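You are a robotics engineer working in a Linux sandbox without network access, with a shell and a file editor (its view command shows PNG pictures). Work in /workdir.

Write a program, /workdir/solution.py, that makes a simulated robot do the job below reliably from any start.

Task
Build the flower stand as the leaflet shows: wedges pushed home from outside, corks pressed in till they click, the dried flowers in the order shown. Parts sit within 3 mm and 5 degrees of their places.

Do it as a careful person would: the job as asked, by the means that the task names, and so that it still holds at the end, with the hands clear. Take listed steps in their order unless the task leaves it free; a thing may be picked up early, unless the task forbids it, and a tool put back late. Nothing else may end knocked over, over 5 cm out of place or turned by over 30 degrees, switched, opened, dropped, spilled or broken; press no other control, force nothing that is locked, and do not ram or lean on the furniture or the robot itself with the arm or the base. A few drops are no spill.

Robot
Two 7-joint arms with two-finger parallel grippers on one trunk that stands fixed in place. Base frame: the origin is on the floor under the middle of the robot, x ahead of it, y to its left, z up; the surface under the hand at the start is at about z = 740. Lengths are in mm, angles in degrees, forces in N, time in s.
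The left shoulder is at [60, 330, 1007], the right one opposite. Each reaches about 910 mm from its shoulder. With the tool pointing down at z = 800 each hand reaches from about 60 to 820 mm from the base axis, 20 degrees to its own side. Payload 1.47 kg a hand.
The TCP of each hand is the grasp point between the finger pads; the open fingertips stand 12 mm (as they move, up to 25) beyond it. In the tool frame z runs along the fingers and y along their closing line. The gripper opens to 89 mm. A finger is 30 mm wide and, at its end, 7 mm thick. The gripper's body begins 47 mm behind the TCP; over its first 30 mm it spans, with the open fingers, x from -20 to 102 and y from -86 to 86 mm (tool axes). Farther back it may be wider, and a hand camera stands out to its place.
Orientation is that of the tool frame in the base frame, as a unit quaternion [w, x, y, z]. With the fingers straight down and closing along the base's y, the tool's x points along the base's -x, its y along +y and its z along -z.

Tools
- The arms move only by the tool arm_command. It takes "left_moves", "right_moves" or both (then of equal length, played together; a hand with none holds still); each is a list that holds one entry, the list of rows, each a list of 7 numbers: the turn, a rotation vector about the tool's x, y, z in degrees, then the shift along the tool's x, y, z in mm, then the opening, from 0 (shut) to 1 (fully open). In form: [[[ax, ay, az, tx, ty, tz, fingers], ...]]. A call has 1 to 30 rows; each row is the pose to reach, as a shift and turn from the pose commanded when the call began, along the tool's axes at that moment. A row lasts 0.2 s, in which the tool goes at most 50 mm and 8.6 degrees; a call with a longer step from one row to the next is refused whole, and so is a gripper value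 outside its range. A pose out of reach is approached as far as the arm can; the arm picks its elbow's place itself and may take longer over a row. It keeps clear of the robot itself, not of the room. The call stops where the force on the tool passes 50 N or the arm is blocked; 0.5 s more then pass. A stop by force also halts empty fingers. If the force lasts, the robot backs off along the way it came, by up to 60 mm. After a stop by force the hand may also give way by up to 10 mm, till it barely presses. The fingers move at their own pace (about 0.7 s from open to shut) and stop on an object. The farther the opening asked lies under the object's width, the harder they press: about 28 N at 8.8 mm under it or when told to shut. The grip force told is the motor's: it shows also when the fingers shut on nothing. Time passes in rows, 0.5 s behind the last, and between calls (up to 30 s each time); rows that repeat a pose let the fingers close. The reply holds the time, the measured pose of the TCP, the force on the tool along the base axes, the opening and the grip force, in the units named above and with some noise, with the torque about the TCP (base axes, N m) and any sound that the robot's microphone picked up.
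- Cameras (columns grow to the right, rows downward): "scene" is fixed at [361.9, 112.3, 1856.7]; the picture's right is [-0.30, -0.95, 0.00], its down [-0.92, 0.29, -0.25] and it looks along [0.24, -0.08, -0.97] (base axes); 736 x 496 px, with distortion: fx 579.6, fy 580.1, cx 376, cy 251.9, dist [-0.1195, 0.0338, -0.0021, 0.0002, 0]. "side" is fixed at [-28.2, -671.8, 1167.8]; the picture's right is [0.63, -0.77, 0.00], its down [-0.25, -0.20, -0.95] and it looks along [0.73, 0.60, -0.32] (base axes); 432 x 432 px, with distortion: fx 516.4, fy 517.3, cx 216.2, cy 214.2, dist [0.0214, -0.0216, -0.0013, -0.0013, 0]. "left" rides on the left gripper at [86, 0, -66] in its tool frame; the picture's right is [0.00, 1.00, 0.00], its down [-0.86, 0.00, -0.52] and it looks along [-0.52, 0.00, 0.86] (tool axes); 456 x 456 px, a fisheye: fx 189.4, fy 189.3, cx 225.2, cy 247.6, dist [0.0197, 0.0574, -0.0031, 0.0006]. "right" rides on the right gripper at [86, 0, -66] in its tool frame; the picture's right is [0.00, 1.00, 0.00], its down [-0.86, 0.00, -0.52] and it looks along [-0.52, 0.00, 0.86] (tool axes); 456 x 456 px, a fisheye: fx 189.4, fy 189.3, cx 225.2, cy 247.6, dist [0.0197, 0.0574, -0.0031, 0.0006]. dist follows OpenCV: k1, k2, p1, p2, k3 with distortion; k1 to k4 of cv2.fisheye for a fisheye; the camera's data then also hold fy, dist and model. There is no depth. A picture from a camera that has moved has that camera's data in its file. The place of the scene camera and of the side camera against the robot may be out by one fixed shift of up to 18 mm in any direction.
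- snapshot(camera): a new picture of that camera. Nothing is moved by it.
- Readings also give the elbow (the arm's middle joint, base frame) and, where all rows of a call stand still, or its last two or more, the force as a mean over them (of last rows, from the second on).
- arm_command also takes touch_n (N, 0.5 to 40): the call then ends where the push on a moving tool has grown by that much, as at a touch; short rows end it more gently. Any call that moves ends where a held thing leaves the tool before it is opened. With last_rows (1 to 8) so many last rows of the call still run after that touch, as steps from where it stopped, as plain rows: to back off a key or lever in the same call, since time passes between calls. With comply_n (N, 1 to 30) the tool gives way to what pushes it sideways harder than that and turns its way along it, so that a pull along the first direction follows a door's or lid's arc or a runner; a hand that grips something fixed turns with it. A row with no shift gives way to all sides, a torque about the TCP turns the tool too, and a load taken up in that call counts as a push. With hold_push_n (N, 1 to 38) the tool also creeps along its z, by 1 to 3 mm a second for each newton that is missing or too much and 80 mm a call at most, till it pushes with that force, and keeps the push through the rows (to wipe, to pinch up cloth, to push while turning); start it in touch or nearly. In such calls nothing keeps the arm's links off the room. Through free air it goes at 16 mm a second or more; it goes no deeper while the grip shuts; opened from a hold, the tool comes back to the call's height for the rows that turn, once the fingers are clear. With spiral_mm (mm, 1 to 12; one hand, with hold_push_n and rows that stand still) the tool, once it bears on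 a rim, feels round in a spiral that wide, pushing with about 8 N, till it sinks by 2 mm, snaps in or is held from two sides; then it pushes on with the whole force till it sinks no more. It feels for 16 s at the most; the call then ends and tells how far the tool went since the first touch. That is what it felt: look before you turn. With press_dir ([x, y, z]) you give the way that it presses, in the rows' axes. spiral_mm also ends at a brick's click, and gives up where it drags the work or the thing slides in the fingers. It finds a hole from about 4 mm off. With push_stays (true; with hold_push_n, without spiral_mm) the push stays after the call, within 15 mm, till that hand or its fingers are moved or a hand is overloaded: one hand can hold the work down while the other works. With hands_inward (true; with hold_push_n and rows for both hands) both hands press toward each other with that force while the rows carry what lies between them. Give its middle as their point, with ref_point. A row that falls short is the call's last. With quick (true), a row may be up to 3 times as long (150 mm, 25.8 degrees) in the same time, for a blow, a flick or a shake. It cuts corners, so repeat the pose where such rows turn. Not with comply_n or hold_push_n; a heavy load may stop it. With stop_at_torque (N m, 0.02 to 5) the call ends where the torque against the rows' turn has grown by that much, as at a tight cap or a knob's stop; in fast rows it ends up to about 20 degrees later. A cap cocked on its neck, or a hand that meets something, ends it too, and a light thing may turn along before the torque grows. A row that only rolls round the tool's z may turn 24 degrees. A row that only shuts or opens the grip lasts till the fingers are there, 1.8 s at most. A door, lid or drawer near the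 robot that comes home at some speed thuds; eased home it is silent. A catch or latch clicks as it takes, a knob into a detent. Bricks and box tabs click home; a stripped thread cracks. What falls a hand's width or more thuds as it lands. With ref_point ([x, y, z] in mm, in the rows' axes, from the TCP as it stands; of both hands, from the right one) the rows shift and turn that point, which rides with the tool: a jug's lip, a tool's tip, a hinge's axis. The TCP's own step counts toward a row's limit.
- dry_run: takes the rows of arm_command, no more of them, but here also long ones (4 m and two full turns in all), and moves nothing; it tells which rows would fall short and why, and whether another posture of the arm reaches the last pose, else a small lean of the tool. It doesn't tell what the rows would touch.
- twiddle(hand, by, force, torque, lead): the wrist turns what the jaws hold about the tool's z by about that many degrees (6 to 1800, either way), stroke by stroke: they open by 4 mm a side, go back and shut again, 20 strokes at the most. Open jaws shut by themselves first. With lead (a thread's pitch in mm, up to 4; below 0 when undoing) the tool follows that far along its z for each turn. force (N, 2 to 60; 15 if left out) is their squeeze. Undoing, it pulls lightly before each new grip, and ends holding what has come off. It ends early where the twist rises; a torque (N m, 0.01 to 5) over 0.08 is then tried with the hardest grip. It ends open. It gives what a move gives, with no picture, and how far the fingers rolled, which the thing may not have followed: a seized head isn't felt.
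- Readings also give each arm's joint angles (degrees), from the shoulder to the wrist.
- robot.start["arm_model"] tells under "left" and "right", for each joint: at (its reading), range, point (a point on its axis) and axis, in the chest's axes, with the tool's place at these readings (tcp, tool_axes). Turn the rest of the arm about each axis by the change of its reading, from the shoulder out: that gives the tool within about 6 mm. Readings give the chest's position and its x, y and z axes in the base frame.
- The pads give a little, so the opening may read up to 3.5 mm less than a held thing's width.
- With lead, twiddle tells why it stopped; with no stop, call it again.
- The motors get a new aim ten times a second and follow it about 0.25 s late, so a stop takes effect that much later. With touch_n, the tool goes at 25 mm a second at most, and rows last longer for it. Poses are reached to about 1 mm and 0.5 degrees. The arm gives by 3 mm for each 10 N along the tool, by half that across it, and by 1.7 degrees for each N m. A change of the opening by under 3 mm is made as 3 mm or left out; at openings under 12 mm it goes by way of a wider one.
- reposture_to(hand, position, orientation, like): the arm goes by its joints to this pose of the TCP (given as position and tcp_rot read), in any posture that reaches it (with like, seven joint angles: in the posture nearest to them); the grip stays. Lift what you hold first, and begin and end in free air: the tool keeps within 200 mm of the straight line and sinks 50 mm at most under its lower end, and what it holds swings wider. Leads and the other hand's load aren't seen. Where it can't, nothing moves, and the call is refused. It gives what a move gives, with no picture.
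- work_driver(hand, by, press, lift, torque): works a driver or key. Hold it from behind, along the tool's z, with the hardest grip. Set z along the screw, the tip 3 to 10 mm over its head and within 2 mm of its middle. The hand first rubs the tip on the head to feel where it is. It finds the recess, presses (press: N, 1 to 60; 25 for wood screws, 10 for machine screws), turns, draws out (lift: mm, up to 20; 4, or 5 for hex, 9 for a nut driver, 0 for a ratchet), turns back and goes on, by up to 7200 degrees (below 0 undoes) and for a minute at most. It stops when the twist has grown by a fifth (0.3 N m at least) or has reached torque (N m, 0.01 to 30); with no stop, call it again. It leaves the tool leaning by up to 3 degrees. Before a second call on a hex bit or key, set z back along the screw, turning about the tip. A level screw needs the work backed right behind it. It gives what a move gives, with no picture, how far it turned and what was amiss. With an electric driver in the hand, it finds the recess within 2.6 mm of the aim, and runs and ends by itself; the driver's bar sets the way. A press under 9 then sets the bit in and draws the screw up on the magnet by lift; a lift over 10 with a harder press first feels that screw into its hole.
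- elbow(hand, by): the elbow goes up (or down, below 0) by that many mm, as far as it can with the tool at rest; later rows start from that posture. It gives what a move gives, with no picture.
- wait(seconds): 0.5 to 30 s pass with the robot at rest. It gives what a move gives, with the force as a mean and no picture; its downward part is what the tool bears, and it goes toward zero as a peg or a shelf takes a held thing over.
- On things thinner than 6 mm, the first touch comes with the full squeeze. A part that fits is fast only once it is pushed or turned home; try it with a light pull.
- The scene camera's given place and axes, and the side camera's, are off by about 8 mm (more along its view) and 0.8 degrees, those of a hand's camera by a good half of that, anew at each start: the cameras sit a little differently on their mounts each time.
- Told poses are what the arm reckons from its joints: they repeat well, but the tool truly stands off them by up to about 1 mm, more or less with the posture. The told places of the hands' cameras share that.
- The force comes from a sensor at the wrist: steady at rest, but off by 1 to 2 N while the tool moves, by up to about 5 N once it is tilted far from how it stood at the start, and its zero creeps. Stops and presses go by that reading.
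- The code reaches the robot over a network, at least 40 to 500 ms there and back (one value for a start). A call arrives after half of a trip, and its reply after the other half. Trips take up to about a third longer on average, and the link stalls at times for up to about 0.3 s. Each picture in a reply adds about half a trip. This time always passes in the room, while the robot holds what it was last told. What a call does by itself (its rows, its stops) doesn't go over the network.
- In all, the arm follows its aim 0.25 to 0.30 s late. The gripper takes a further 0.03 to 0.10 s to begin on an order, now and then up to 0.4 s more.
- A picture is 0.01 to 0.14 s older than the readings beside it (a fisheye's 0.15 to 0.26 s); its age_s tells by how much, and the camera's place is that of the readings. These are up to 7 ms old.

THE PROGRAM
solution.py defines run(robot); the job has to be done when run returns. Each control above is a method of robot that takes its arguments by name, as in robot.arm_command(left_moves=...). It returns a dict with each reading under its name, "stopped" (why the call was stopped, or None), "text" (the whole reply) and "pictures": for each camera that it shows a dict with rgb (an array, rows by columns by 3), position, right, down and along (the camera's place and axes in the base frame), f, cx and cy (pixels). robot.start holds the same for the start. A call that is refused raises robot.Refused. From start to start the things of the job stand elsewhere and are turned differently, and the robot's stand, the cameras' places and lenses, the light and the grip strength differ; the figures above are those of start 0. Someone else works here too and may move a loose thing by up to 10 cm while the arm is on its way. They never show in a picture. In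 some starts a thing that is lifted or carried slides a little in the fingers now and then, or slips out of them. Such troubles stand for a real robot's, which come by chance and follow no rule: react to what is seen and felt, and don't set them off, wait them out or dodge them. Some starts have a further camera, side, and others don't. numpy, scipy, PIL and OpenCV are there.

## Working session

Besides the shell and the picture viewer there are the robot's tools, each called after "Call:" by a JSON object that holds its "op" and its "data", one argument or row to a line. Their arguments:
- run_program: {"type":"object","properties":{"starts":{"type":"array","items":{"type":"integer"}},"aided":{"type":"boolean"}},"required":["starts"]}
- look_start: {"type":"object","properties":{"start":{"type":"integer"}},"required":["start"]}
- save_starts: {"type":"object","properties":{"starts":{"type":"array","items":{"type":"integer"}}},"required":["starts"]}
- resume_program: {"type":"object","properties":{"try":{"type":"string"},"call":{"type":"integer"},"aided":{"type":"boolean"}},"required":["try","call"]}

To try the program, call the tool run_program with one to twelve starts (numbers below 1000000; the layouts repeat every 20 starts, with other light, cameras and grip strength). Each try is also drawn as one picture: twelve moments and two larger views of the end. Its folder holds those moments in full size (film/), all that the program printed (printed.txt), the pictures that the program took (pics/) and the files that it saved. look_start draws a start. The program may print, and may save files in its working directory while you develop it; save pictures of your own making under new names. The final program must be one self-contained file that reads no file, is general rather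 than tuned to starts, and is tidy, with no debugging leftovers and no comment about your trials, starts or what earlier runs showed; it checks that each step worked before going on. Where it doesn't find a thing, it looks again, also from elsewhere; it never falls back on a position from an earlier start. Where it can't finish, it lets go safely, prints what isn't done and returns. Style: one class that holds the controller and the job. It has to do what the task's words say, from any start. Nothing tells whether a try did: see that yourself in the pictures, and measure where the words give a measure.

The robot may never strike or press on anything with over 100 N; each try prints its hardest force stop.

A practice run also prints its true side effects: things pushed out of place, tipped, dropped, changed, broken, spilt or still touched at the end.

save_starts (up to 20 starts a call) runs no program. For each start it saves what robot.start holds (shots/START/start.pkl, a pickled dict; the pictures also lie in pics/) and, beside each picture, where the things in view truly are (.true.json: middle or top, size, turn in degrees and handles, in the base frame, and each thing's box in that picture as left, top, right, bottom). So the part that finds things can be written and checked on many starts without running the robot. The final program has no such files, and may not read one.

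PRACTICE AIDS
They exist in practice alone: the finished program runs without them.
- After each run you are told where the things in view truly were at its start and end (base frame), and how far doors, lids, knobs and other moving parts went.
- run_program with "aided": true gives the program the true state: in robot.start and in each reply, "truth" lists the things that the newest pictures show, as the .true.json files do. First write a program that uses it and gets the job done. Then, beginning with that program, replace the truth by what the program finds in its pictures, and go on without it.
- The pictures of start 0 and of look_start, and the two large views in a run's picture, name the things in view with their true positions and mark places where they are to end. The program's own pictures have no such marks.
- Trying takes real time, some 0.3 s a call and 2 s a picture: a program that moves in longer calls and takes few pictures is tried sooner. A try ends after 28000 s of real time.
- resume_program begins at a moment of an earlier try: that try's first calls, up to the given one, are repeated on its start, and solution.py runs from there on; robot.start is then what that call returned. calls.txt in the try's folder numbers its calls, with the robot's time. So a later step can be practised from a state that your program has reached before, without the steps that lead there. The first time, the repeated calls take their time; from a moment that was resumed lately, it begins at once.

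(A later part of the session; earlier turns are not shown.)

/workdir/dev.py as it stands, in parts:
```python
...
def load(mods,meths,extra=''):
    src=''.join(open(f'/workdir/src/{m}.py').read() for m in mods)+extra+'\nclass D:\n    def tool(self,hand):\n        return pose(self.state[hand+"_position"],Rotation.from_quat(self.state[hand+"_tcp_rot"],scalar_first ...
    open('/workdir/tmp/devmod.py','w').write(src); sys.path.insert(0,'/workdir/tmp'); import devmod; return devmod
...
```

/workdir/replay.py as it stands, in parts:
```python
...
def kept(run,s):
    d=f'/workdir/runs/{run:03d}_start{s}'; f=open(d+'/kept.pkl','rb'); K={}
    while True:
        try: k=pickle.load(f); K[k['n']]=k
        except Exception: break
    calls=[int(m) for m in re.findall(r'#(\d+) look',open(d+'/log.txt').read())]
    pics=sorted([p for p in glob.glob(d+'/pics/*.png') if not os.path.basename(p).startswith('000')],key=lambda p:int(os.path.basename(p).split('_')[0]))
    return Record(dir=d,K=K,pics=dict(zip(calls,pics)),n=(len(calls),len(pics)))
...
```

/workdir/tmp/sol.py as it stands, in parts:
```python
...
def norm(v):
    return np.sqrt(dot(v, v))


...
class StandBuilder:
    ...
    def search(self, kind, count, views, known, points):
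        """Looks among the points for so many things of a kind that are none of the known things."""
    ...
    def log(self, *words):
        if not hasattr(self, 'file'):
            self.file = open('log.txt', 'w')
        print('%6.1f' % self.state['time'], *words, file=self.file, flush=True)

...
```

```bash
cd /workdir; cat src/55_plan.py
```

```text
    # ------------------------------------------------------------ planning

    def shoulder(self, hand):
        return self.arms[hand].points[0]

    def reach_costs(self, hand, tools, heights, *ways):
        """The strain of each tool pose and of the poses on the ways from it; infinite where the arm can't do them."""
        costs = np.full(len(tools), np.inf)
        near = np.flatnonzero(norm(tools[:, :3, 3] - 170 * tools[:, :3, 2] - self.shoulder(hand)) < 735)
        if len(near):
            joints, strain = self.postures(hand, tools[near])
            strain += 0.004 * np.abs(joints - self.joints(hand)).sum(1)
            costs[near] = np.where(self.arm_room(heights, hand, joints) > 8, strain, np.inf)
            for way in ways:
                fine = costs[near] < np.inf
                near, joints = near[fine], joints[fine]
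                if len(near):
                    farther, strain = self.postures(hand, way[near], joints)
                    costs[near] += np.where(self.arm_room(heights, hand, farther) > 8, 0.3 * strain, np.inf)
        return costs

    def hold_costs(self, places, options, maps, away, seated=False):
        """What it costs to hold a thing, by place, hand, grasp and symmetry; places holds the symmetries of each.

        The hand has to come and go both along its own axis and by the shift away, which is in the thing's frame at
        a seat and else in the base frame.
        """
        shorts = [pose(unit(away) * (grasp.short or 0) * seated) for grasp in options]
        tools = places[:, None] @ np.array([short @ grasp.pose for short, grasp in zip(shorts, options)])[:, None]
        lifted = tools.copy()
        lifted[..., :3, 3] += places[:, None, :, :3, :3] @ away if seated else away
        lean, roll = np.degrees(np.arccos(np.clip(-tools[..., 2, 2], -1, 1))), np.degrees(np.abs(tools[..., 2, 1]))
        room, camera_low = np.full(lean.shape, np.inf), tools[..., 2, :] @ (86, 0, -66 - STAND_OFF, 1) < TABLE + 35
        for k, grasp in enumerate(options):
            cloud = gripper_cloud(grasp.opening, grasp.width, STAND_OFF)
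            left = (lean[:, k] < 93) & (roll[:, k] < 25) & (grasp.short is not None or not seated)
            for heights, cost in zip(maps, (13, 8, 3, 1, 0)):
                for poses in (tools, lifted)[:1 + away[:2].any()]:
                    if left.any():
                        left[left] = self.headroom(heights, poses[:, k][left], cloud) > 0.8
                room[:, k][left] = cost * (0.4 if seated else 1) + grasp.cost / 2
        costs, clear = np.full((2, *room.shape), np.inf), room < np.inf
        tools, lifted = tools[clear], lifted[clear]
        for cost, hand in zip(costs, HANDS):
            cost[clear] = self.reach_costs(hand, tools, maps[-1], lifted, tools @ shift(z=-STAND_OFF))
        noise = self.random.exponential(0.01 + min(self.setbacks, 3), (2, 1, *room.shape[1:]))
        return np.moveaxis(costs + room + (lean / 70) ** 2 + (roll / 7) ** 2 + 7 * camera_low + noise, 0, 1)

    def best_hold(self, places, options, maps):
        """The hand, the grasp and the one of the places that suit best."""
        costs = self.hold_costs(places[None], options, maps, 30 * Z)[0]
        if costs.min() == np.inf:
            raise RuntimeError('no hand gets at it')
        hand, grasp, place = np.unravel_index(costs.argmin(), costs.shape)
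        return HANDS[hand], options[grasp], place

    def free_table(self, things, lowest=TABLE):
        """A flat map of how far each point is from these things, the leaflet, and ground under the lowest height."""
        heights = self.relief(things)[0]
        free = ((lowest <= heights) & (heights <= TABLE)).astype(np.uint8)
        return cv2.distanceTransform(free, cv2.DIST_L2, 5).ravel()

    def parking_places(self, thing, count):
        """Random poses in which the thing may be put down on the bare table, many of them at its front edge."""
        model, random, ways = thing.shape, self.random, STEPS[thing.kind].parked
        if thing.pose[2, 2] < 0.9 and not self.load or self.giving_up:
            ways = [*ways, pose(axes=thing.pose[:3, :3])]
        spots = random.uniform((self.edge + 50, -450, 0), (790, 450, 0), (30 * count, 3))
        if thing.kind in ('wedge', 'sign'):
            spots[::2, 0] = self.edge + random.uniform(30, 44, 15 * count)
        places = motions(spots, np.outer(random.uniform(0, 360, len(spots)), Z))
        places = places @ random.choice(ways, len(spots)) @ pose(-model.middle)
        points = carry_all(places, np.r_[model.corners, random.choice(model.cloud, 50)])
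        places[:, 2, 3] += TABLE - points[:, :len(model.corners), 2].min(1)
        room = np.minimum(self.free_table(self.known(thing))[cells(points)], 520 - np.abs(points[..., 1]))
        return places[room.min(1) > 20][:count]

    @staticmethod
    def variants(thing):
        """The poses in which the thing looks as it does now; the first of a round thing has its y level."""
        spin = heading(thing.pose[2]) if len(thing.shape.symmetries) > 2 else 0
        return thing.pose @ turn(Z, spin) @ thing.shape.symmetries

    def plan(self, thing, parks=0, more=()):
        """The first move on the cheapest way of a thing to a seat, over so many places on the table if that helps.

        It tells the hand and the grasp, which may be one of those more, the thing's pose as it is to be taken, and
        where it goes: to a seat, turned by a symmetry, if its turn has come, or else to a place on the table.
        """
        model, maps, seats = thing.shape, self.relief(self.known(thing)), self.free_seats(thing.kind)
        usual, poses = len(GRASPS[thing.kind]), self.variants(thing)
        options = GRASPS[thing.kind] + ([self.load.grasp] if self.load else list(more))
        if self.load:
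            source = np.full((2, len(options), 1), np.inf)
            source[HANDS.index(self.load.hand), -1] = 0
        else:
            source = self.hold_costs(poses[None], options, maps, 60 * Z)[0]
            source[..., 1:] += DETOUR / 2 * (thing.kind == 'sign')
        goals = np.array([self.seat_pose(thing.kind, seat) @ model.symmetries for seat in seats])
        seating = self.hold_costs(goals, options, maps, STEPS[thing.kind].entry, True)
        due = thing.kind == self.open_step()[0] and not self.giving_up
        totals = [np.where(due, seating + source.min(2)[..., None] + (self.load.handicap if self.load else 0), np.inf)]
        if parks and source.min() < np.inf:
            places = self.parking_places(thing, parks)[:, None] @ model.symmetries[::1 + len(poses) // 12]
            parking = self.hold_costs(places, options, maps, 60 * Z)
            own = parking[:, :, :usual].min(3).reshape(len(places), -1)
            if thing.kind in FLOWERS:
                parking = self.hold_costs(shift(z=8) @ places, options, maps, 60 * Z)
            onward = DETOUR + (own + seating[:, :, :usual].min((0, 3)).ravel()).min(1)
            onward = np.minimum(onward, DETOUR + (own + (own + onward[:, None]).min(0)).min(1))
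            onward = onward if due and not more else np.minimum(onward, 60)
            totals.append(parking + source.min(2)[..., None] + onward[:, None, None, None])
        total = min(totals, key=np.min)
        place, hand, grasp, symmetry = np.unravel_index(total.argmin(), total.shape)
        move = Record(cost=total.min(), thing=thing, hand=HANDS[hand], grasp=options[grasp], seat=None,
                      pose=poses[source[hand, grasp].argmin()])
        if total is totals[0]:
            move.seat, move.symmetry = seats[place], model.symmetries[symmetry]
        else:
            move.place = places[place, symmetry]
        return move

    def loose_grasps(self, thing):
        """Random grasps from above that get some hold of the thing as it lies: enough to take it to a freer place.

        The fingers shut only a little past its width, for a thing that turns between them may jam against others.
        """
        random, count = self.random, 9000 // min(len(thing.shape.symmetries), 8)
        points = carry(thing.pose, random.permutation(thing.shape.cloud)[:600])
        lines = [heading(axis) for other in (thing, *self.of_kind('parts tray')) if other.pose is not None
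                 for axis in other.pose[:3, :3].T if abs(axis[2]) < 0.6]
        yaws = random.choice(lines, count) + 7.5 * random.integers(48, size=count) * (random.random(count) < 0.8)
        leans = random.choice((0, 0, 6, 12, 20, 30, 45), count) * random.choice((-1, 1), count)
        tips = (motions(random.choice(points, count), np.outer(yaws + 90 * random.integers(4, size=count), Z))
                @ motions(random.uniform((-14, 0, -10), (14, 0, -2), (count, 3)), np.outer(180 - leans, Y)))
        tips[:, 2, 3] = np.maximum(tips[:, 2, 3], max(TABLE, points[:, 2].min()) + 1.3 + 16 * np.abs(tips[:, 2, 0]))
        found = []
        for tip in tips:
            local = (points - tip[:3, 3]) @ tip[:3, :3]
            between = local[(np.abs(local[:, 0]) < 17) & (local[:, 2] < 0.5)]
            if len(between) < 10 or local[:, 2].min() < -42:
                continue
            ends = between[:, 1].min(), between[:, 1].max()
            on_pads = between[(np.abs(between[:, 0]) < 11) & (between[:, 2] < -2.5)]
            patches = [on_pads[np.abs(on_pads[:, 1] - end) < 0.6] for end in ends]
            if all(map(len, patches)):
                a, b = (patch.mean(0) for patch in patches)
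                width, askew = 2 * round((ends[1] - ends[0]) / 2), norm((a - b) * (1, 0, 1)) / norm(a - b)
                lever = norm(carry(tip, (a + b) / 2) - self.middle(thing))
                if 4 < width < 70 and askew < 0.5:
                    grip = inverse(self.variants(thing)[0]) @ tip @ shift(0, sum(ends) / 2, -fingertip(width))
                    shut = (width - 5) * (width > 12)
                    found.append(Record(pose=grip, width=width, least=2, opening=width + 8, shut=shut, short=None,
                                        cost=8 * askew + (lever / 25) ** 2 - 14 / max(a[2], b[2])))
        return found

    def way_out(self, thing, *waiting):
        """A move that takes the thing out of a tight spot, or one that first takes away what is in the way of that."""
        near = [(norm((self.middle(other) - self.middle(thing))[:2]), other)
                for other in self.known(thing, *waiting, *self.stand()) if other.kind in STEPS]
        near = [other for distance, other in sorted(near, key=lambda pair: pair[0]) if distance < 220]
        loose = leaning_grasps(thing.shape) if thing.kind in FLOWERS else self.loose_grasps(thing)
        options, costs = GRASPS[thing.kind] + loose, []
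        for count in range(len(near) + 1):
            maps = self.relief(self.known(thing, *near[:count]))
            costs.append(self.hold_costs(self.variants(thing)[None], options, maps, 60 * Z).min((0, 1, 3)))
            if costs[-1].min() < 9:
                break
        count = np.argmin(np.min(costs, 1) + 4 * np.sqrt(np.arange(len(costs))))
        self.log('way out', thing.kind, len(options), np.min(costs, 1).round(1), [other.kind for other in near[:count]])  #DBG
        if count:
            return self.way_out(near[count - 1], thing, *waiting)
        return self.plan(thing, 150, [options[k] for k in np.argsort(costs[0])[:12]])

    def vantages(self, hands, point, count, leans=(0, 25), backs=(55, 80, 115, 160, 210, 240)):
        """A hand and poses of its tool from which it sees the point closely and from different sides."""
        rows = np.array([(yaw, lean, back) for yaw in range(0, 360, 20) for lean in leans for back in backs])
        tools = np.array([tool_pose(point, yaw, lean) @ shift(-20, 0, -back) for yaw, lean, back in rows])
        rays = carry_all(tools, np.array([[86, 0, -66]]))[:, 0] - point
        heights, cloud = self.relief(self.obstacles())[-1], gripper_cloud(WIDEST, 0)
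        clear = self.headroom(np.maximum(heights, self.safe_height() - 20), tools, cloud) > 20
        hidden = self.depth(point, unit(rays), self.obstacles(), 2.0) < norm(rays)
        choices = []
        for hand in hands:
            costs = rows[:, 2] / 25 + 6 * hidden + self.reach_costs(hand, tools, heights)
            costs = np.where(clear, costs + self.random.random(len(rows)), np.inf)
            joints = self.postures(hand, tools)[0]
            chosen, total = [], 0
            for _ in range(count):
                chosen, total = chosen + [costs.argmin()], total + costs.min()
                costs = costs + np.interp(unit(rays) @ unit(rays[chosen[-1]]), (0.6, 0.96, 1), (0, 9, 24))
            chosen.sort(key=lambda k: joints[k, 6] * -np.sign(self.joints(hand)[6]))
            choices.append((total, hand, tools[chosen]))
        total, hand, tools = min(choices, key=lambda choice: choice[0])
        if total == np.inf:
            raise RuntimeError('no camera gets a view')
        self.openings[hand] = WIDEST
        return hand, tools

    def site_costs(self, sites, free, shunned):
        """How unhandy it is to build with the plinth at each of the poses; it should keep off the shunned things."""
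        parts, rails = (min(HANDS, key=lambda hand: norm(self.shoulder(hand) - self.middle(self.of_kind(kind)[0])))
                        if self.of_kind(kind)[0].pose is not None else side
                        for kind, side in (('parts tray', 'right'), ('dark rail', 'left')))
        row = carry_all(sites, np.array([(x, ROW_Y, 0) for x in (-135, 0, 135)]))
        reaches = np.c_[norm((row - self.shoulder(parts))[..., :2]) - 640,
                        norm((row[:, 1] - self.shoulder(rails))[:, :2]) - 650]
        facing = dot(sites[:, :2, 1], unit((row[:, 1] - self.shoulder(parts) * (1, 0.5, 0))[:, :2]))
        tall = self.free_table([thing for thing in self.known(*self.stand()) if thing.kind in FLOWERS], 0)
        return (((np.maximum(reaches, 0) / 30) ** 2).sum(1) + 8 * (1 - facing)
                + (np.maximum(0, 170 - self.free_table(shunned, 0)[cells(row)].min(1)) / 20) ** 2 * bool(shunned)
                + (np.maximum(0, 130 - tall[cells(row)].min(1)) / 30) ** 2
                + (np.maximum(0, 45 - free[cells(carry_all(sites, self.plinth.shape.corners))].min(1)) / 18) ** 2)

    def drag_ways(self, shunned):
        """Clear ways on which the plinth can slide to a handier place, the best first."""
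        shares, start = np.linspace(0, 1, 19)[:, None], self.plinth.pose
        free, outline = self.free_table(self.known(*self.stand())), surface([block(244, 100, 0, 0)], 12)
        outline = outline[(np.abs(outline[:, :2]) > (121, 49)).any(1)].astype(np.float32)
        begin = np.array([*start[:2, 3], heading(start[:, 0])])
        ends = self.random.uniform((self.edge + 60, -220, begin[2] - 215), (720, 220, begin[2] + 215), (20000, 3))
        costs = self.site_costs(self.planar(ends), free, shunned) + np.abs(ends - begin) @ (0.002, 0.002, 0.003)
        fits = free[cells(carry_all(self.planar(ends), outline))].min(1) > 10
        useful = np.flatnonzero(fits & (costs < self.site_costs(start[None], free, shunned)[0] - 1))
        ends = np.repeat(ends[useful[np.argsort(costs[useful])][:1500]], 4, 0)
        bends = self.random.normal(size=ends.shape) * (35, 35, 20) * (np.arange(len(ends)) % 4)[:, None]
        ways = (1 - shares) * begin + shares * ends[:, None] + 2 * shares * (1 - shares) * bends[:, None]
        ways = self.planar(ways.reshape(-1, 3)).reshape(-1, len(shares), 4, 4)
        room = np.reshape([free[cells(carry_all(way, outline))].min(1) for way in ways.astype(np.float32)],
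                          (-1, len(shares)))
        return ways[(room >= np.minimum(8, room[:, :1] - 0.5 + 40 * shares.T)).all(1)]

    def plan_drag(self, posts, shunned):
        """A hand, one of the posts, a grasp of it and the plinth's way to a handier place; None if there is none."""
        ways, heights, holds = self.drag_ways(shunned), self.relief(self.known(*self.stand()))[-1], []
        for post in posts:
            around = self.relief([thing for thing in self.stand() if thing is not post])[1]
            for grasp in DRAGS:
                grip = STEPS['post'].seats[post.seat] @ grasp.pose
                cloud = gripper_cloud(grasp.opening, grasp.width, STAND_OFF)
                if self.headroom(around, [self.plinth.pose @ grip], cloud)[0] > 0.8:
                    holds.append(Record(post=post, grasp=grasp, grip=grip, cloud=cloud))
        for way in ways[np.unique(np.geomspace(1, len(ways), 25).astype(int)) - 1] if len(ways) and holds else []:
            tools, choices = np.array([way[::3] @ hold.grip for hold in holds]), []
            for hand in HANDS:
                joints, strain = self.postures(hand, tools.reshape(-1, 4, 4))
                leaps = np.abs(np.diff(joints.reshape(len(holds), -1, 7), axis=1)).max((1, 2))
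                strain = np.where(leaps < 80, strain.reshape(len(holds), -1).max(1), np.inf)
                choices += [Record(cost=cost + hold.grasp.cost, hand=hand, way=way, **vars(hold))
                            for cost, hold, poses in zip(strain, holds, tools)
                            if cost < 10 and self.headroom(heights, poses, hold.cloud).min() > 5]
            if choices:
                return min(choices, key=lambda choice: choice.cost)
        return None

    @staticmethod
    def planar(rows):
        """Poses on the table from rows of x, y and yaw."""
        return motions(np.c_[rows[:, :2], np.full(len(rows), TABLE)], np.outer(rows[:, 2], Z))
```

```bash
cd /workdir; cat > tmp/t41.py <<'E'
import glob,re,pickle,numpy as np
for f in sorted(glob.glob('runs/0[12]*_start*/log.txt')):
    run=f[5:8]
    if run not in('010','011','012','013','014','016','020'): continue
    L=open(f).read().splitlines()
    try:
        k=open(f.replace('log.txt','kept.pkl'),'rb'); pickle.load(k); edge=pickle.load(k)['edge']
    except Exception as e: edge=0
    pos=lambda l: np.array(re.search(r'\[([^\]]*)\]',l).group(1).split(),float)
    for i,l in enumerate(L):
        if 'SETBACK' in l and 'slipped' in l:
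            kind=re.search('the (.*) slipped',l).group(1)
            calls=[x for x in L[:i] if re.search(r'#\d+ [lr] r',x)]
            pick=max(j for j,x in enumerate(L[:i]) if ' confirm ' in x and 'edges' in x)
            nxt=[x for x in L[i:i+80] if ('inspect' in x or 'survey ' in x) and kind+' (' in x]
            p=''
            if nxt:
                p=re.findall(kind+r' \(([^)]*)\)',nxt[0])
            print(run,f.split('start')[1][:3],kind,'edge %.0f'%edge,'dt %.0f'%(float(l.split()[0])-float(L[pick].split()[0])),pos(calls[-2]).round(),pos(calls[-1]).round(),calls[-1].split()[3],p if len(p)==1 else len(p))
E
./py tmp/t41.py; sed -n 1,70p src/30_arm.py
```

```text
010 55/ wedge edge 400 dt 24 [ 450. -280.  912.] [ 460. -185.  898.] repost ['438.0 -329.8 744.1']
010 58/ post edge 402 dt 6 [782. 224. 785.] [782. 225. 829.] rows5 ['810.8 225.5 750.1']
011 68/ dark rail edge 401 dt 8 [555. 456. 779.] [555. 456. 823.] rows5 ['561.4 455.8 761.1']
011 73/ cork edge 400 dt 8 [ 564. -455.  835.] [ 582. -413.  935.] rows22 ['565.2 -453.4 760.5']
011 77/ pale rail edge 451 dt 12 [644. 339. 824.] [576.  71. 885.] rows16 ['608.0 249.8 819.1']
012 82/ dark rail edge 451 dt 10 [622. 370. 778.] [621. 370. 823.] rows5 ['628.0 369.5 761.4']
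012 82/ pale rail edge 451 dt 13 [602. 284. 826.] [613. 142. 909.] rows18 ['631.3 168.7 764.1']
012 90/ pale rail edge 451 dt 9 [606. 360. 778.] [605. 360. 823.] rows5 ['610.8 359.6 761.3']
012 96/ post edge 401 dt 10 [594. 214. 898.] [577. 119. 898.] rows19 ['475.1 150.8 758.6']
012 96/ cork edge 401 dt 9 [ 532. -272.  833.] [ 532. -271.  915.] rows20 ['530.2 -281.7 760.6']
012 96/ bunny tail edge 401 dt 11 [ 700. -261.  898.] [ 598.  -25. 1010.] rows17 ['621.4 -67.7 746.2']
013 107 wedge edge 401 dt 51 [428. -24. 921.] [429. 304. 883.] rows17 2
013 113 cork edge 401 dt 11 [ 437. -372.  821.] [ 530. -237.  893.] rows14 ['693.2 -224.2 814.4']
013 115 wedge edge 401 dt 9 [ 437. -403.  765.] [ 437. -403.  810.] rows5 ['442.9 -403.3 743.0']
013 115 cork edge 401 dt 14 [ 261.  461. 1078.] [ 518. -327.  917.] rows14 ['534.9 -260.3 759.6']
013 117 post edge 451 dt 9 [670. 261. 853.] [670. 261. 899.] rows5 ['671.6 259.2 802.0']
013 117 post edge 451 dt 9 [673. 264. 854.] [673. 264. 898.] rows5 ['670.8 257.4 802.0']
013 117 tube edge 451 dt 9 [ 668. -476.  772.] [ 667. -476.  817.] rows5 ['679.6 -438.0 752.5']
013 118 pale rail edge 401 dt 8 [570. 310. 778.] [569. 310. 823.] rows5 ['575.3 309.8 761.2']
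013 118 sign edge 401 dt 11 [ 498. -268.  831.] [ 499. -182.  831.] repost ['614.1 -617.6 761.8']
014 127 post edge 401 dt 10 [595. 315. 852.] [595. 315. 898.] rows5 ['596.7 313.2 802.0']
014 127 post edge 401 dt 11 [716. 136. 820.] [717. 136. 870.] rows3 ['705.7 125.3 745.9']
014 129 tube edge 400 dt 9 [ 663. -400.  885.] [ 663. -400.  978.] rows20 ['661.7 -406.2 786.0']
014 129 cork edge 400 dt 10 [ 456. -265.  824.] [535. -89. 934.] rows18 ['517.4 -99.9 750.5']
014 129 globe amaranth edge 400 dt 11 [680.  10. 811.] [681.  10. 935.] rows6 ['638.7 45.0 746.3']
014 130 cork edge 451 dt 8 [ 615. -135.  790.] [ 615. -136.  835.] rows5 ['614.9 -136.0 760.5']
016 141 wedge edge 401 dt 8 [ 701. -426.  774.] [ 700. -426.  819.] rows5 ['677.6 -405.6 744.2']
016 141 cork edge 401 dt 10 [ 590. -390.  820.] [ 593. -380.  944.] rows25 ['715.9 -454.7 754.0']
016 154 post edge 401 dt 9 [545. 334. 854.] [545. 335. 898.] rows5 ['537.7 335.1 802.0']
016 154 post edge 401 dt 9 [539. 342. 854.] [539. 342. 898.] rows5 ['538.8 337.3 802.0']
016 154 dark rail edge 401 dt 9 [617. 467. 780.] [617. 467. 825.] rows5 ['593.5 469.6 761.2']
016 157 wedge edge 451 dt 10 [ 572. -256.  825.] [ 572. -256.  901.] rows4 ['578.3 -202.7 752.2']
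016 157 wedge edge 451 dt 14 [ 536. -366.  842.] [ 535. -370.  842.] rows13 ['534.7 170.4 840.5']
020 165 cork edge 401 dt 11 [ 565. -193.  835.] [ 564. -193.  934.] rows16 ['524.0 -179.5 758.5']
020 167 post edge 401 dt 13 [806. 338. 816.] [708. 249. 814.] rows15 ['740.7 267.9 752.7']
020 169 dark rail edge 401 dt 10 [548. 402. 783.] [549. 402. 823.] rows5 ['554.3 401.2 761.0']
020 169 wedge edge 401 dt 16 [ 438. -257.  848.] [428. -20. 904.] repost 0
020 177 post edge 451 dt 9 [670. 261. 858.] [670. 262. 898.] rows5 ['671.1 260.2 802.0']
020 178 tube edge 401 dt 10 [ 498. -498.  816.] [ 498. -498.  916.] rows25 ['503.7 -514.6 752.5']
    # ------------------------------------------------------------ kinematics

    def read_arm(self, hand):
        start = self.robot.start
        model = start['arm_model'][hand]
        chest = pose(start['chest position'], np.array(start['chest axes']).T)
        axes = unit(np.array(model['axis']) @ chest[:3, :3].T)
        return Record(at=np.array(model['at']), range=np.array(model['range']), axes=axes,
                      skew=np.cross(np.eye(3), axes[:, None]), points=carry(chest, model['point']),
                      tool=self.tool(hand))

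    def forward(self, hand, joints):
        """Tool axes, TCP, joint axes and joint points for each row of joint angles."""
        arm = self.arms[hand]
        change = np.radians(joints - arm.at)[..., None, None]
        turns = np.eye(3) + np.sin(change) * arm.skew + (1 - np.cos(change)) * (arm.skew @ arm.skew)
        frame, offset = np.tile(np.eye(3), (len(joints), 1, 1)), np.zeros((len(joints), 3))
        axes, points = [], []
        for k in range(7):
            axes.append(frame @ arm.axes[k])
            points.append(frame @ arm.points[k] + offset)
            frame = frame @ turns[:, k]
            offset = points[k] - frame @ arm.points[k]
        return (frame @ arm.tool[:3, :3], frame @ arm.tool[:3, 3] + offset,
                np.stack(axes, 1), np.stack(points, 1))

    def tool_poses(self, hand, joints):
        poses = np.tile(pose(), (len(joints), 1, 1))
        poses[:, :3, :3], poses[:, :3, 3], _, _ = self.forward(hand, joints)
        return poses

    @staticmethod
    def strain(joints):
        """How awkward postures are, and the slope of that by joint."""
        beyond = joints - np.clip(joints, EASY_JOINTS[0], EASY_JOINTS[1])
        return ((joints ** 2) @ JOINT_WEIGHTS + (beyond ** 2).sum(-1) / 200,
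                2 * joints * JOINT_WEIGHTS + beyond / 100)

    def upright_posture(self, hand, poses):
        """A first guess at the joints: elbow up, arm in one plane, the last joint turned to suit."""
        arm = self.arms[hand]
        wrist = poses[:, :3, 3] - 240 * poses[:, :3, 2] - arm.points[0]
        joints = np.tile([0.0, 20, 0, 95, 0, 70, 0], (len(poses), 1))
        joints[:, 0] = heading(wrist.T) * arm.axes[0, 2]
        frame, _, axes, _ = self.forward(hand, joints)
        rest = frame.transpose(0, 2, 1) @ poses[:, :3, :3]
        roll = np.degrees(np.arctan2(rest[:, 1, 0] - rest[:, 0, 1], rest[:, 0, 0] + rest[:, 1, 1]))
        joints[:, 6] = roll * np.sum(axes[:, 6] * frame[:, :, 2], -1)
        return joints

    def postures(self, hand, poses, like=None):
        """Joint angles for each pose, and their strain: infinite where the pose is out of reach."""
        poses = np.asarray(poses)
        joints = self.upright_posture(hand, poses) if like is None else np.zeros((len(poses), 7)) + like
        for step in range(22):
            frame, tcp, axes, points = self.forward(hand, joints)
            twist = Rotation.from_matrix(poses[:, :3, :3] @ frame.transpose(0, 2, 1)).as_rotvec()
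            error = np.concatenate([(poses[:, :3, 3] - tcp) / 300, twist], 1)
            columns = np.concatenate([np.cross(axes, tcp[:, None] - points) / 300, axes], 2)
            rows = columns.transpose(0, 2, 1)
            drift = np.zeros_like(joints)
            if like is None and step < 16:
                drift = np.clip(-self.strain(joints)[1], -0.25, 0.25)
            wanted = error[..., None] - rows @ drift[..., None]
            change = drift + (columns @ np.linalg.solve(rows @ columns + 4e-4 * np.eye(6), wanted))[..., 0]
            change /= np.maximum(1, np.abs(change).max(1, keepdims=True) / 0.45)
            joints = np.clip(joints + np.degrees(change), JOINT_LIMITS[0], JOINT_LIMITS[1])
            if like is not None and norm(error).max() < 1e-3:
                break
        return joints, np.where(norm(error) < 4e-3, self.strain(joints)[0], np.inf)
```

```bash
cd /workdir; grep -E "PLAN|SETBACK|drag |way out" runs/020_start175/log.txt | cut -c1-170
```

```text
  37.9 PLAN post left seat 1 cost 0.7 grasp 0  [488. 341. 802.] 
  81.6 drag right [625. 177.] 160 [522.  99.] -59 cost 0.0 0.0
 108.9 PLAN post left seat 0 cost 1.8 grasp 2  [715. 333. 802.] 
 140.9 PLAN dark rail left seat 0 cost 1.6 grasp 4  [590. 501. 761.] 
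 170.9 PLAN pale rail left seat 0 cost 0.7 grasp 4  [593. 416. 761.] 
 243.0 way out wedge 1634 [11.4 11.4 11.4 11.4 11.4 11.4 11.4 11.4] []
 243.0 way out wedge 1977 [7.] []
 243.0 PLAN wedge right seat None cost 69.6 grasp 68 loose [ 459. -282.  743.] park [447.  31. 743.]
 329.2 way out wedge 1689 [11.4 11.4 11.4 11.4 11.4 11.4 11.4 11.4 11.4] []
 329.2 way out wedge 1712 [0.4] []
 329.2 PLAN wedge left seat None cost 61.0 grasp 34  [445.  39. 743.] park [442.  38. 743.]
 384.9 PLAN wedge right seat None cost 27.0 grasp 32  [431.  42. 743.] park [436. -30. 740.]
 451.1 PLAN wedge right seat 0 cost 3.7 grasp 0  [438. -25. 750.] 
 499.6 way out wedge 1632 [inf inf inf inf inf inf inf inf] []
 499.6 PLAN wedge left seat 1 cost inf grasp 0  [614. -31. 743.] 
 499.6 drag left [525. 105.] -62 [467. 120.] -89 cost 3.0 3.0
 525.3 SETBACK no way was found to move the wedge
 544.8 way out wedge 1694 [2.8] []
 544.8 PLAN wedge left seat None cost 51.0 grasp 68 loose [613. -31. 743.] park [ 433. -313.  740.]
 658.5 PLAN wedge right seat 1 cost 5.5 grasp 6  [ 432. -321.  750.] 
 800.8 PLAN tube right seat 2 cost 7.6 grasp 17  [ 588. -352.  752.] 
 851.7 PLAN tube right seat 1 cost 2.3 grasp 4  [ 703. -304.  786.] 
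 893.7 PLAN tube left seat None cost 26.4 grasp 22  [ 438. -291.  752.] park [630. 257. 752.]
 983.2 PLAN tube left seat None cost 22.0 grasp 21  [625. 212. 751.] park [692. 261. 752.]
1049.8 PLAN tube left seat 0 cost 5.7 grasp 13  [665. 221. 752.] 
1090.7 PLAN tube left seat None cost 26.7 grasp 23  [407. -66. 752.] park [590. 117. 752.]
1153.0 PLAN tube left seat None cost 26.8 grasp 20  [597. 163. 750.] park [617. 130. 752.]
1208.9 PLAN tube left seat None cost 23.6 grasp 21  [627. 175. 750.] park [742. 121. 752.]
1266.0 PLAN tube left seat 3 cost 9.3 grasp 15  [736. 166. 751.] 
1387.3 PLAN cork right seat 3 cost 4.2 grasp 10  [ 515. -302.  753.] 
1468.6 SETBACK the cork does not go in
1468.6 PLAN cork right seat None cost 17.7 grasp 32  [493.  55. 873.] park [657.   1. 750.]
1514.4 PLAN cork right seat 2 cost 4.7 grasp 16  [ 568. -302.  753.] 
1591.0 PLAN cork left seat 0 cost 1.2 grasp 2  [ 567. -143.  760.] 
1634.4 PLAN cork left seat 3 cost 1.7 grasp 6  [657.   1. 751.] 
1756.6 way out cork 501 [2.4] []
1756.6 PLAN cork left seat None cost 23.9 grasp 32 loose [416. -16. 753.] park [682. 133. 752.]
1831.8 PLAN cork left seat 1 cost 5.1 grasp 16  [683. 133. 753.] 
1884.3 PLAN lavender left seat 0 cost 6.0 grasp 2  [ 705. -195.  890.] 
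1926.2 SETBACK debug time limit
```

```bash
cd /workdir; W=230 ./lg.py 020 175 1400 1530 q | cut -c1-230 | head -90
```

```text
1401 k75 confirm cork edges 0.66 fill 0.61 moved 0.5
 confirm cork (515.1 -301.7 753.4) y94 t59
1407 lifted [-0.1 0. -0.1] [0.03 -0.01 -0.01] twist 0.01
1414 k76 slid 0.36 0.50 [0.4 -0.8 1.9] [0. -3.3 0.]
 sight 0.60 0.56 0.37 0.29 moved 1.6 plin 0.73/46 pale 0.61/61 post 0.58/26 tube 0.40/16 tube 0.12/7 wedg 0.41/31 cork 0.36/31
 sight plinth (470.5 121.2 751.1) y-87 t0L ERR[-1.5 0.2 0.1 y0 t0] | cork (492.5 54.8 872.6) y123 t0
1419 lowered cork left 13.4 [0. 0. 0.]
1420 k77 slid 0.34 0.51 [0.2 -0.4 2.6] [0. -7. 0.]
 sight 0.59 0.56 0.38 0.30 SLID moved 0.5 plin 0.77/46 pale 0.61/61 post 0.56/27 tube 0.37/16 tube 0.18/8 wedg 0.41/31 cork 0.51/24
 sight plinth (470.8 121.5 751.1) y-87 t0L ERR[-1.2 0.5 0.1 y0 t0] | cork (493.1 56.4 876.2) y124 t7
1422 k78 slid 0.52 0.56 [-0.2 -0.1 1.3] [0. -1.9 0.]
 sight 0.58 0.54 0.39 0.27 moved 0.4 plin 0.52/36 pale 0.62/55 post 0.47/26 tube 0.28/16 wedg 0.48/25 cork 0.52/24
 sight plinth (471.1 121.3 751.0) y-87 t0L ERR[-0.9 0.3 0.0 y0 t0] | cork (493.8 56.1 873.4) y123 t0
1428 lowered cork left 7.8 [0. 0. 0.]
1429 k79 slid 0.49 0.54 [-0.4 0.1 1.2] [0. -2.8 0.]
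 sight 0.57 0.53 0.41 0.27 moved 0.1 plin 0.53/36 pale 0.59/57 post 0.47/26 tube 0.41/16 wedg 0.44/28 cork 0.49/25
 sight plinth (471.0 121.2 751.0) y-87 t0L ERR[-1.0 0.2 0.0 y0 t0] | cork (492.4 55.7 873.0) y123 t1
1434 lowered cork left 15.0 [-0.8 1.3 0.]
1435 k80 slid 0.37 0.47 [-0. -0.2 2.3] [0. -3. 0.]
 sight 0.58 0.55 0.36 0.27 SLID moved 0.9 plin 0.57/37 pale 0.67/55 post 0.43/27 tube 0.39/16 tube 0.24/2 wedg 0.47/27 cork 0.47/28
 sight plinth (470.7 122.0 751.0) y-87 t0L ERR[-1.3 1.0 -0.0 y0 t0] | cork (492.2 57.8 876.0) y123 t3
1437 k81 slid 0.43 0.47 [-0.1 -0.1 1.9] [0. -2.2 0.]
 sight 0.64 0.60 0.43 0.29 moved 0.1 plin 0.68/33 pale 0.69/49 post 0.45/24 tube 0.42/14 wedg 0.50/25 cork 0.43/28
 sight plinth (470.6 122.1 751.0) y-87 t0L ERR[-1.4 1.1 -0.0 y0 t0] | cork (491.9 57.7 873.5) y123 t0
1442 lowered cork left 9.5 [0.8 -1.3 0.]
1444 k82 slid 0.49 0.51 [-0.1 -0. 0.4] [0. -0.5 0.]
 sight 0.65 0.60 0.48 0.30 moved 0.2 plin 0.72/32 pale 0.71/47 post 0.42/25 tube 0.41/15 wedg 0.47/27 cork 0.49/28
 sight plinth (470.4 122.1 751.0) y-87 t0L ERR[-1.6 1.1 -0.0 y0 t0] | cork (491.9 56.1 872.4) y123 t0
1449 lowered cork left 9.6 [-1.3 -0.8 0.]
1450 k83 slid 0.46 0.48 [-0.1 -0.1 0.6] [0. -0.2 0.]
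 sight 0.63 0.60 0.44 0.29 moved 0.6 plin 0.73/31 pale 0.67/47 post 0.45/24 tube 0.36/13 wedg 0.48/28 cork 0.46/28
 sight plinth (470.9 122.2 751.0) y-87 t0L ERR[-1.1 1.2 -0.0 y0 t0] | cork (491.5 55.6 872.7) y123 t1
1455 lowered cork left 9.5 [1.3 0.8 0.]
1456 k84 slid 0.50 0.51 [-0.1 -0. 0.2] [0. -0.3 0.]
 sight 0.67 0.63 0.44 0.31 moved 0.3 plin 0.69/34 pale 0.73/49 post 0.48/24 tube 0.41/12 wedg 0.49/25 cork 0.50/28
 sight plinth (471.1 122.0 751.0) y-86 t0L ERR[-0.9 1.0 0.0 y1 t0] | cork (493.2 58.4 873.3) y123 t0
1461 lowered cork left 8.9 [-1.6 2.5 0.]
1462 k85 slid 0.51 0.53 [-0.2 0.1 0.1] [0. -0.6 0.]
 sight 0.60 0.57 0.40 0.31 moved 1.0 plin 0.56/33 pale 0.70/49 post 0.44/25 tube 0.41/12 tube 0.14/8 wedg 0.49/26 cork 0.51/29
 sight plinth (470.2 122.5 750.9) y-87 t0L ERR[-1.8 1.5 -0.1 y0 t0] | cork (490.9 59.4 873.0) y124 t1
1468 lowered cork left 8.6 [1.7 -2.5 0.]
1469 SETBACK the cork does not go in
 PLAN cork right seat None cost 17.7 grasp 32 [493. 55. 873.] park [657. 1. 750.]
1514 k86 tray parts tray [0.57] [-0.3 1.4 0.]
 search cork 572 312 [657.2 0.8 750.5] fill 0.98 edges 0.59 True
 search cork 246 44 [766.2 76.7 795.5] fill 0.51 edges 0.29 False
 search cork 202 46 [788.6 -47.1 803.8] fill 0.83 edges 0.20 False
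 search cork 156 40 [754.6 104.9 848.6] fill 0.31 edges 0.28 False
 search cork 116 19 [705.4 95.4 849.4] fill -0.11 edges 0.24 False
 search cork 97 18 [746.4 100.4 801.1] fill 0.46 edges 0.23 False
 inspect cork (657.2 0.8 750.5) y-135 t0L | cork LOST
 PLAN cork right seat 2 cost 4.7 grasp 16 [568. -302. 753.]
```

```bash
cd /workdir; cat > tmp/t42.py <<'E'
import sys,pickle,numpy as np
run,s,name=sys.argv[1:4]
f=open(f'runs/{run}_start{s}/kept.pkl','rb'); seen=[]
while True:
    try: k=pickle.load(f)
    except EOFError: break
    for v in k['views']:
        for t in v['truth']:
            if name in t['name']:
                c=np.array(t['centre'])
                if not any(np.linalg.norm(c-o)<3 for o in seen):
                    seen.append(c); print(k['n'],k['tag'],'t',k['state']['time'],'call',v['call'],t['name'],c,t['yaw'],t['tilt'])
E
./py tmp/t42.py 020 175 tube | head -40
```

```text
1 survey t 37.9 call 4 glass tube [ 457. -227.  786.] -161.0 0
1 survey t 37.9 call 4 glass tube [ 589. -353.  753.] -4.0 90
1 survey t 37.9 call 4 glass tube [ 457. -175.  786.] 146.0 0
1 survey t 37.9 call 4 glass tube [ 704. -303.  786.] -84.0 0
34 inspect t 614.3 call 242 glass tube [ 439. -292.  752.] -121.0 90
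34 inspect t 614.3 call 242 glass tube [407. -67. 752.] -43.0 90
49 sight t 843.5 call 327 glass tube [492.  99. 885.] 86.0 0
50 sight t 851.7 call 331 glass tube [492. 100. 808.] 87.0 0
52 sight t 884.7 call 341 glass tube [489. 143. 886.] 90.0 1
53 sight t 893.7 call 345 glass tube [490. 143. 808.] 90.0 0
55 inspect t 983.2 call 364 glass tube [624. 213. 753.] 174.0 90
57 inspect t 1049.8 call 380 glass tube [665. 221. 753.] 169.0 90
59 sight t 1080.5 call 398 glass tube [487. 190. 884.] 18.0 1
61 sight t 1090.7 call 404 glass tube [488. 187. 808.] 17.0 0
63 inspect t 1153.0 call 418 glass tube [596. 163. 752.] -7.0 90
65 inspect t 1208.9 call 436 glass tube [625. 176. 752.] -11.0 90
67 inspect t 1266.0 call 452 glass tube [735. 166. 752.] 9.0 90
69 sight t 1290.3 call 469 glass tube [493.  52. 887.] 49.0 1
70 sight t 1299.0 call 473 glass tube [494.  55. 808.] 49.0 0
```

View /workdir/runs/020_start175/film.png

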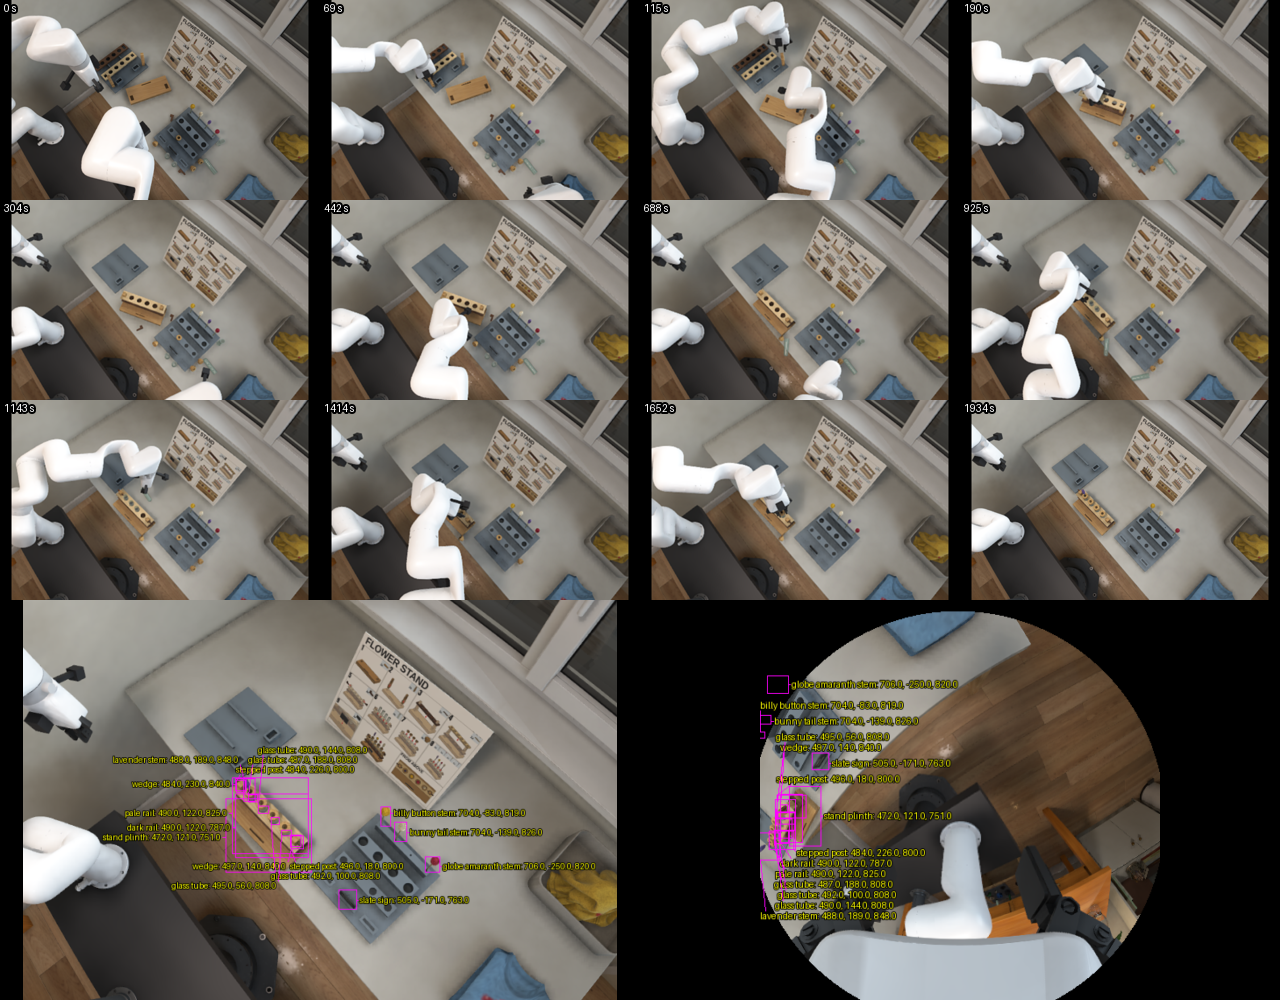

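```bash
cd /workdir; W=260 ./lg.py 020 175 540 620 j T | cut -c1-260 | head -70
```

```text
545 #216 l r24 [584.3 -41.1 856.1] l25 J [34 33 9 95 -38 46 -94] T [0.01, 0.01, 0.0] w 88.8
#217Ll  k32 tray parts tray [0.51] [3.1 -0.4 -0.]
 search wedge 92 63 [613. -31.3 743.1] fill 0.86 edges 0.51 True
 inspect wedge (613.0 -31.3 743.1) y26 t90L ERR[-1.0 -1.3 0.1 y0 t0]
 way out wedge 1694 [2.8] []
 PLAN wedge left seat None cost 51.0 grasp 68 loose [613. -31. 743.] park [433. -313. 740.]
558 #218 l r24 [609.1 -13. 875.3] l12 J [44 37 -11 83 -5 57 32] T [0.02, 0.0, 0.0] w 21.6
563 #219 l r23 [616.2 -11. 825.8] l0 J [50 48 -28 75 22 62 135] T [-0.01, 0.12, 0.0] w 21.6
#220Ll  k33 confirm wedge edges 0.69 fill 0.74 moved 1.2
 confirm wedge (614.0 -30.7 743.0) y26 t90L ERR[0.0 -0.7 0.0 y0 t-0]
567 #221 l r13 t3 [617.5 -11.2 766.6] l0 J [49 53 -26 76 24 56 134] T [-0.03, 0.07, 0.0] w 21.6
568 #222 l r2 t2 [617.5 -11.1 764.6] l0 J [49 53 -26 76 24 56 134] T [-0.02, 0.05, 0.0] w 21.6
569 #223 l r1 [617.7 -10.9 764.8] l0 J [49 53 -25 76 25 56 134] T [-0.05, 0.09, -0.01] w 14.0
571 #224 l r3 [617.9 -11. 770.6] l0 J [49 53 -26 76 24 57 134] T [-0.05, 0.08, 0.0] w 14.0
 lifted [-0.2 0.2 -0.1] [-0.04 -0.04 0.] twist -0.01
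572 #225 l r5 [618.2 -10.6 809.6] l0 J [49 49 -26 75 23 61 135] T [-0.06, 0.04, 0.0] w 14.0
573 #226 l r1 [618.2 -10.7 809.6] l0 J [49 49 -26 75 23 61 135] T [-0.06, 0.09, 0.0] w 14.0
576 #227 l r7 [616.5 -11.1 960.3] l0 J [48 42 -28 62 19 80 138] T [-0.04, 0.1, 0.0] w 14.0
577 #228 l repost [636.3 -95.6 879.5] l27 J [70 51 -43 77 15 45 114] T [0.01, 0.02, 0.0] w 14.0
579 #229 l repost [590.6 -197.1 901.] l55 J [94 60 -58 93 12 9 88] T [0.06, -0.07, 0.13] w 14.0
581 #230 l repost [415.4 -306.4 993.7] l82 J [118 68 -72 110 10 -30 57] F [0.1, -1.7, -1.0] T [-0.06, -0.1, 0.19] w 14.0
584 #231 l r9 [413.9 -306.1 795.1] l82 J [115 101 -67 98 35 -30 63] F [-0.1, -1.7, -0.1] T [0.02, -0.02, 0.2] w 14.0
586 #232 l r7 t3 [415.5 -308. 768.5] l82 J [115 106 -68 94 40 -28 62] F [-0.4, -2.3, 0.5] T [0.01, -0.04, 0.23] w 14.0 TOUCH7
588 #233 l r7 [370.6 -268. 777.] l82 J [125 101 -62 108 40 -33 62] F [-0.2, -1.8, -0.4] T [-0.01, -0.06, 0.21] w 22.3
590 #234 l r11 [371.2 -267.3 812.4] l82 J [125 94 -63 113 35 -35 61] F [-0.3, -2.0, 0.0] T [0.04, -0.01, 0.25] w 22.3
592 #235 l repost [593.8 33.1 884.] l43 J [89 34 -58 126 6 0 42] T [0.11, 0.04, 0.11] w 22.3
594 #236 l repost [566.1 243.9 887.] l15 J [47 7 -37 130 5 30 28] T [0.04, 0.1, 0.01] w 22.3
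596 #237 l repost [453.8 393.5 994.9] l10 J [8 -20 -20 133 2 60 15] T [0.02, 0.18, -0.02] w 22.3
598 #238 l repost [260.1 459.8 1080.] l0 J [-33 -47 0 136 0 91 2] T [0.02, 0.08, 0.0] w 22.3
599 #239 r r1 [262.4 -461.6 1079.2] l0 J [7 -53 -23 135 -18 95 26] T [0.01, -0.07, 0.01] w 88.8
600 #240 r repost [381.4 -376.3 985.9] l11 J [-5 -25 -8 137 6 73 37] T [0.07, -0.06, 0.02] w 88.8
602 #241 r repost [440.9 -327.3 829.8] l25 J [-11 3 0 138 30 52 48] T [0.18, -0.07, 0.02] w 88.8
#242Lr 608 #243 r r24 [422.4 -324.7 830.1] l0 J [-3 -7 4 150 1 37 -40] T [0.01, -0.05, 0.03] w 88.8
#244Lr 614 #245 r r24 [414.3 -291.9 861.4] l25 J [1 -20 12 161 -35 28 -97] T [-0.13, 0.05, -0.06] w 88.8
#246Lr  k34 gone tube -0.9290979117244246
 gone tube -0.9192435898089155
 gone cork -0.43060806740621393
 tube ends 0.75
 search tube 107 104 [438.4 -291.4 752.5] fill 0.90 edges 0.57 True
 tube ends 0.01
 search tube 2 1 [603.9 -378.6 882.6] fill -0.72 edges 0.09 False
 search wedge 54 53 [431.8 -321.1 750.1] fill 0.82 edges 0.61 True
 inspect tube (438.4 -291.4 752.5) y-120 t90L ERR[-0.6 0.6 0.5 y0 t-0] | tube LOST | cork LOST | wedge (431.8 -321.1 750.1) y-138 t0L ERR[-0.2 0.9 0.1 y0 t0]
620 #247 r r11 [407. -175.1 923.9] l25 J [25 -28 2 159 -22 28 -135] T [-0.07, -0.06, -0.03] w 88.8
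#248Lr 
```

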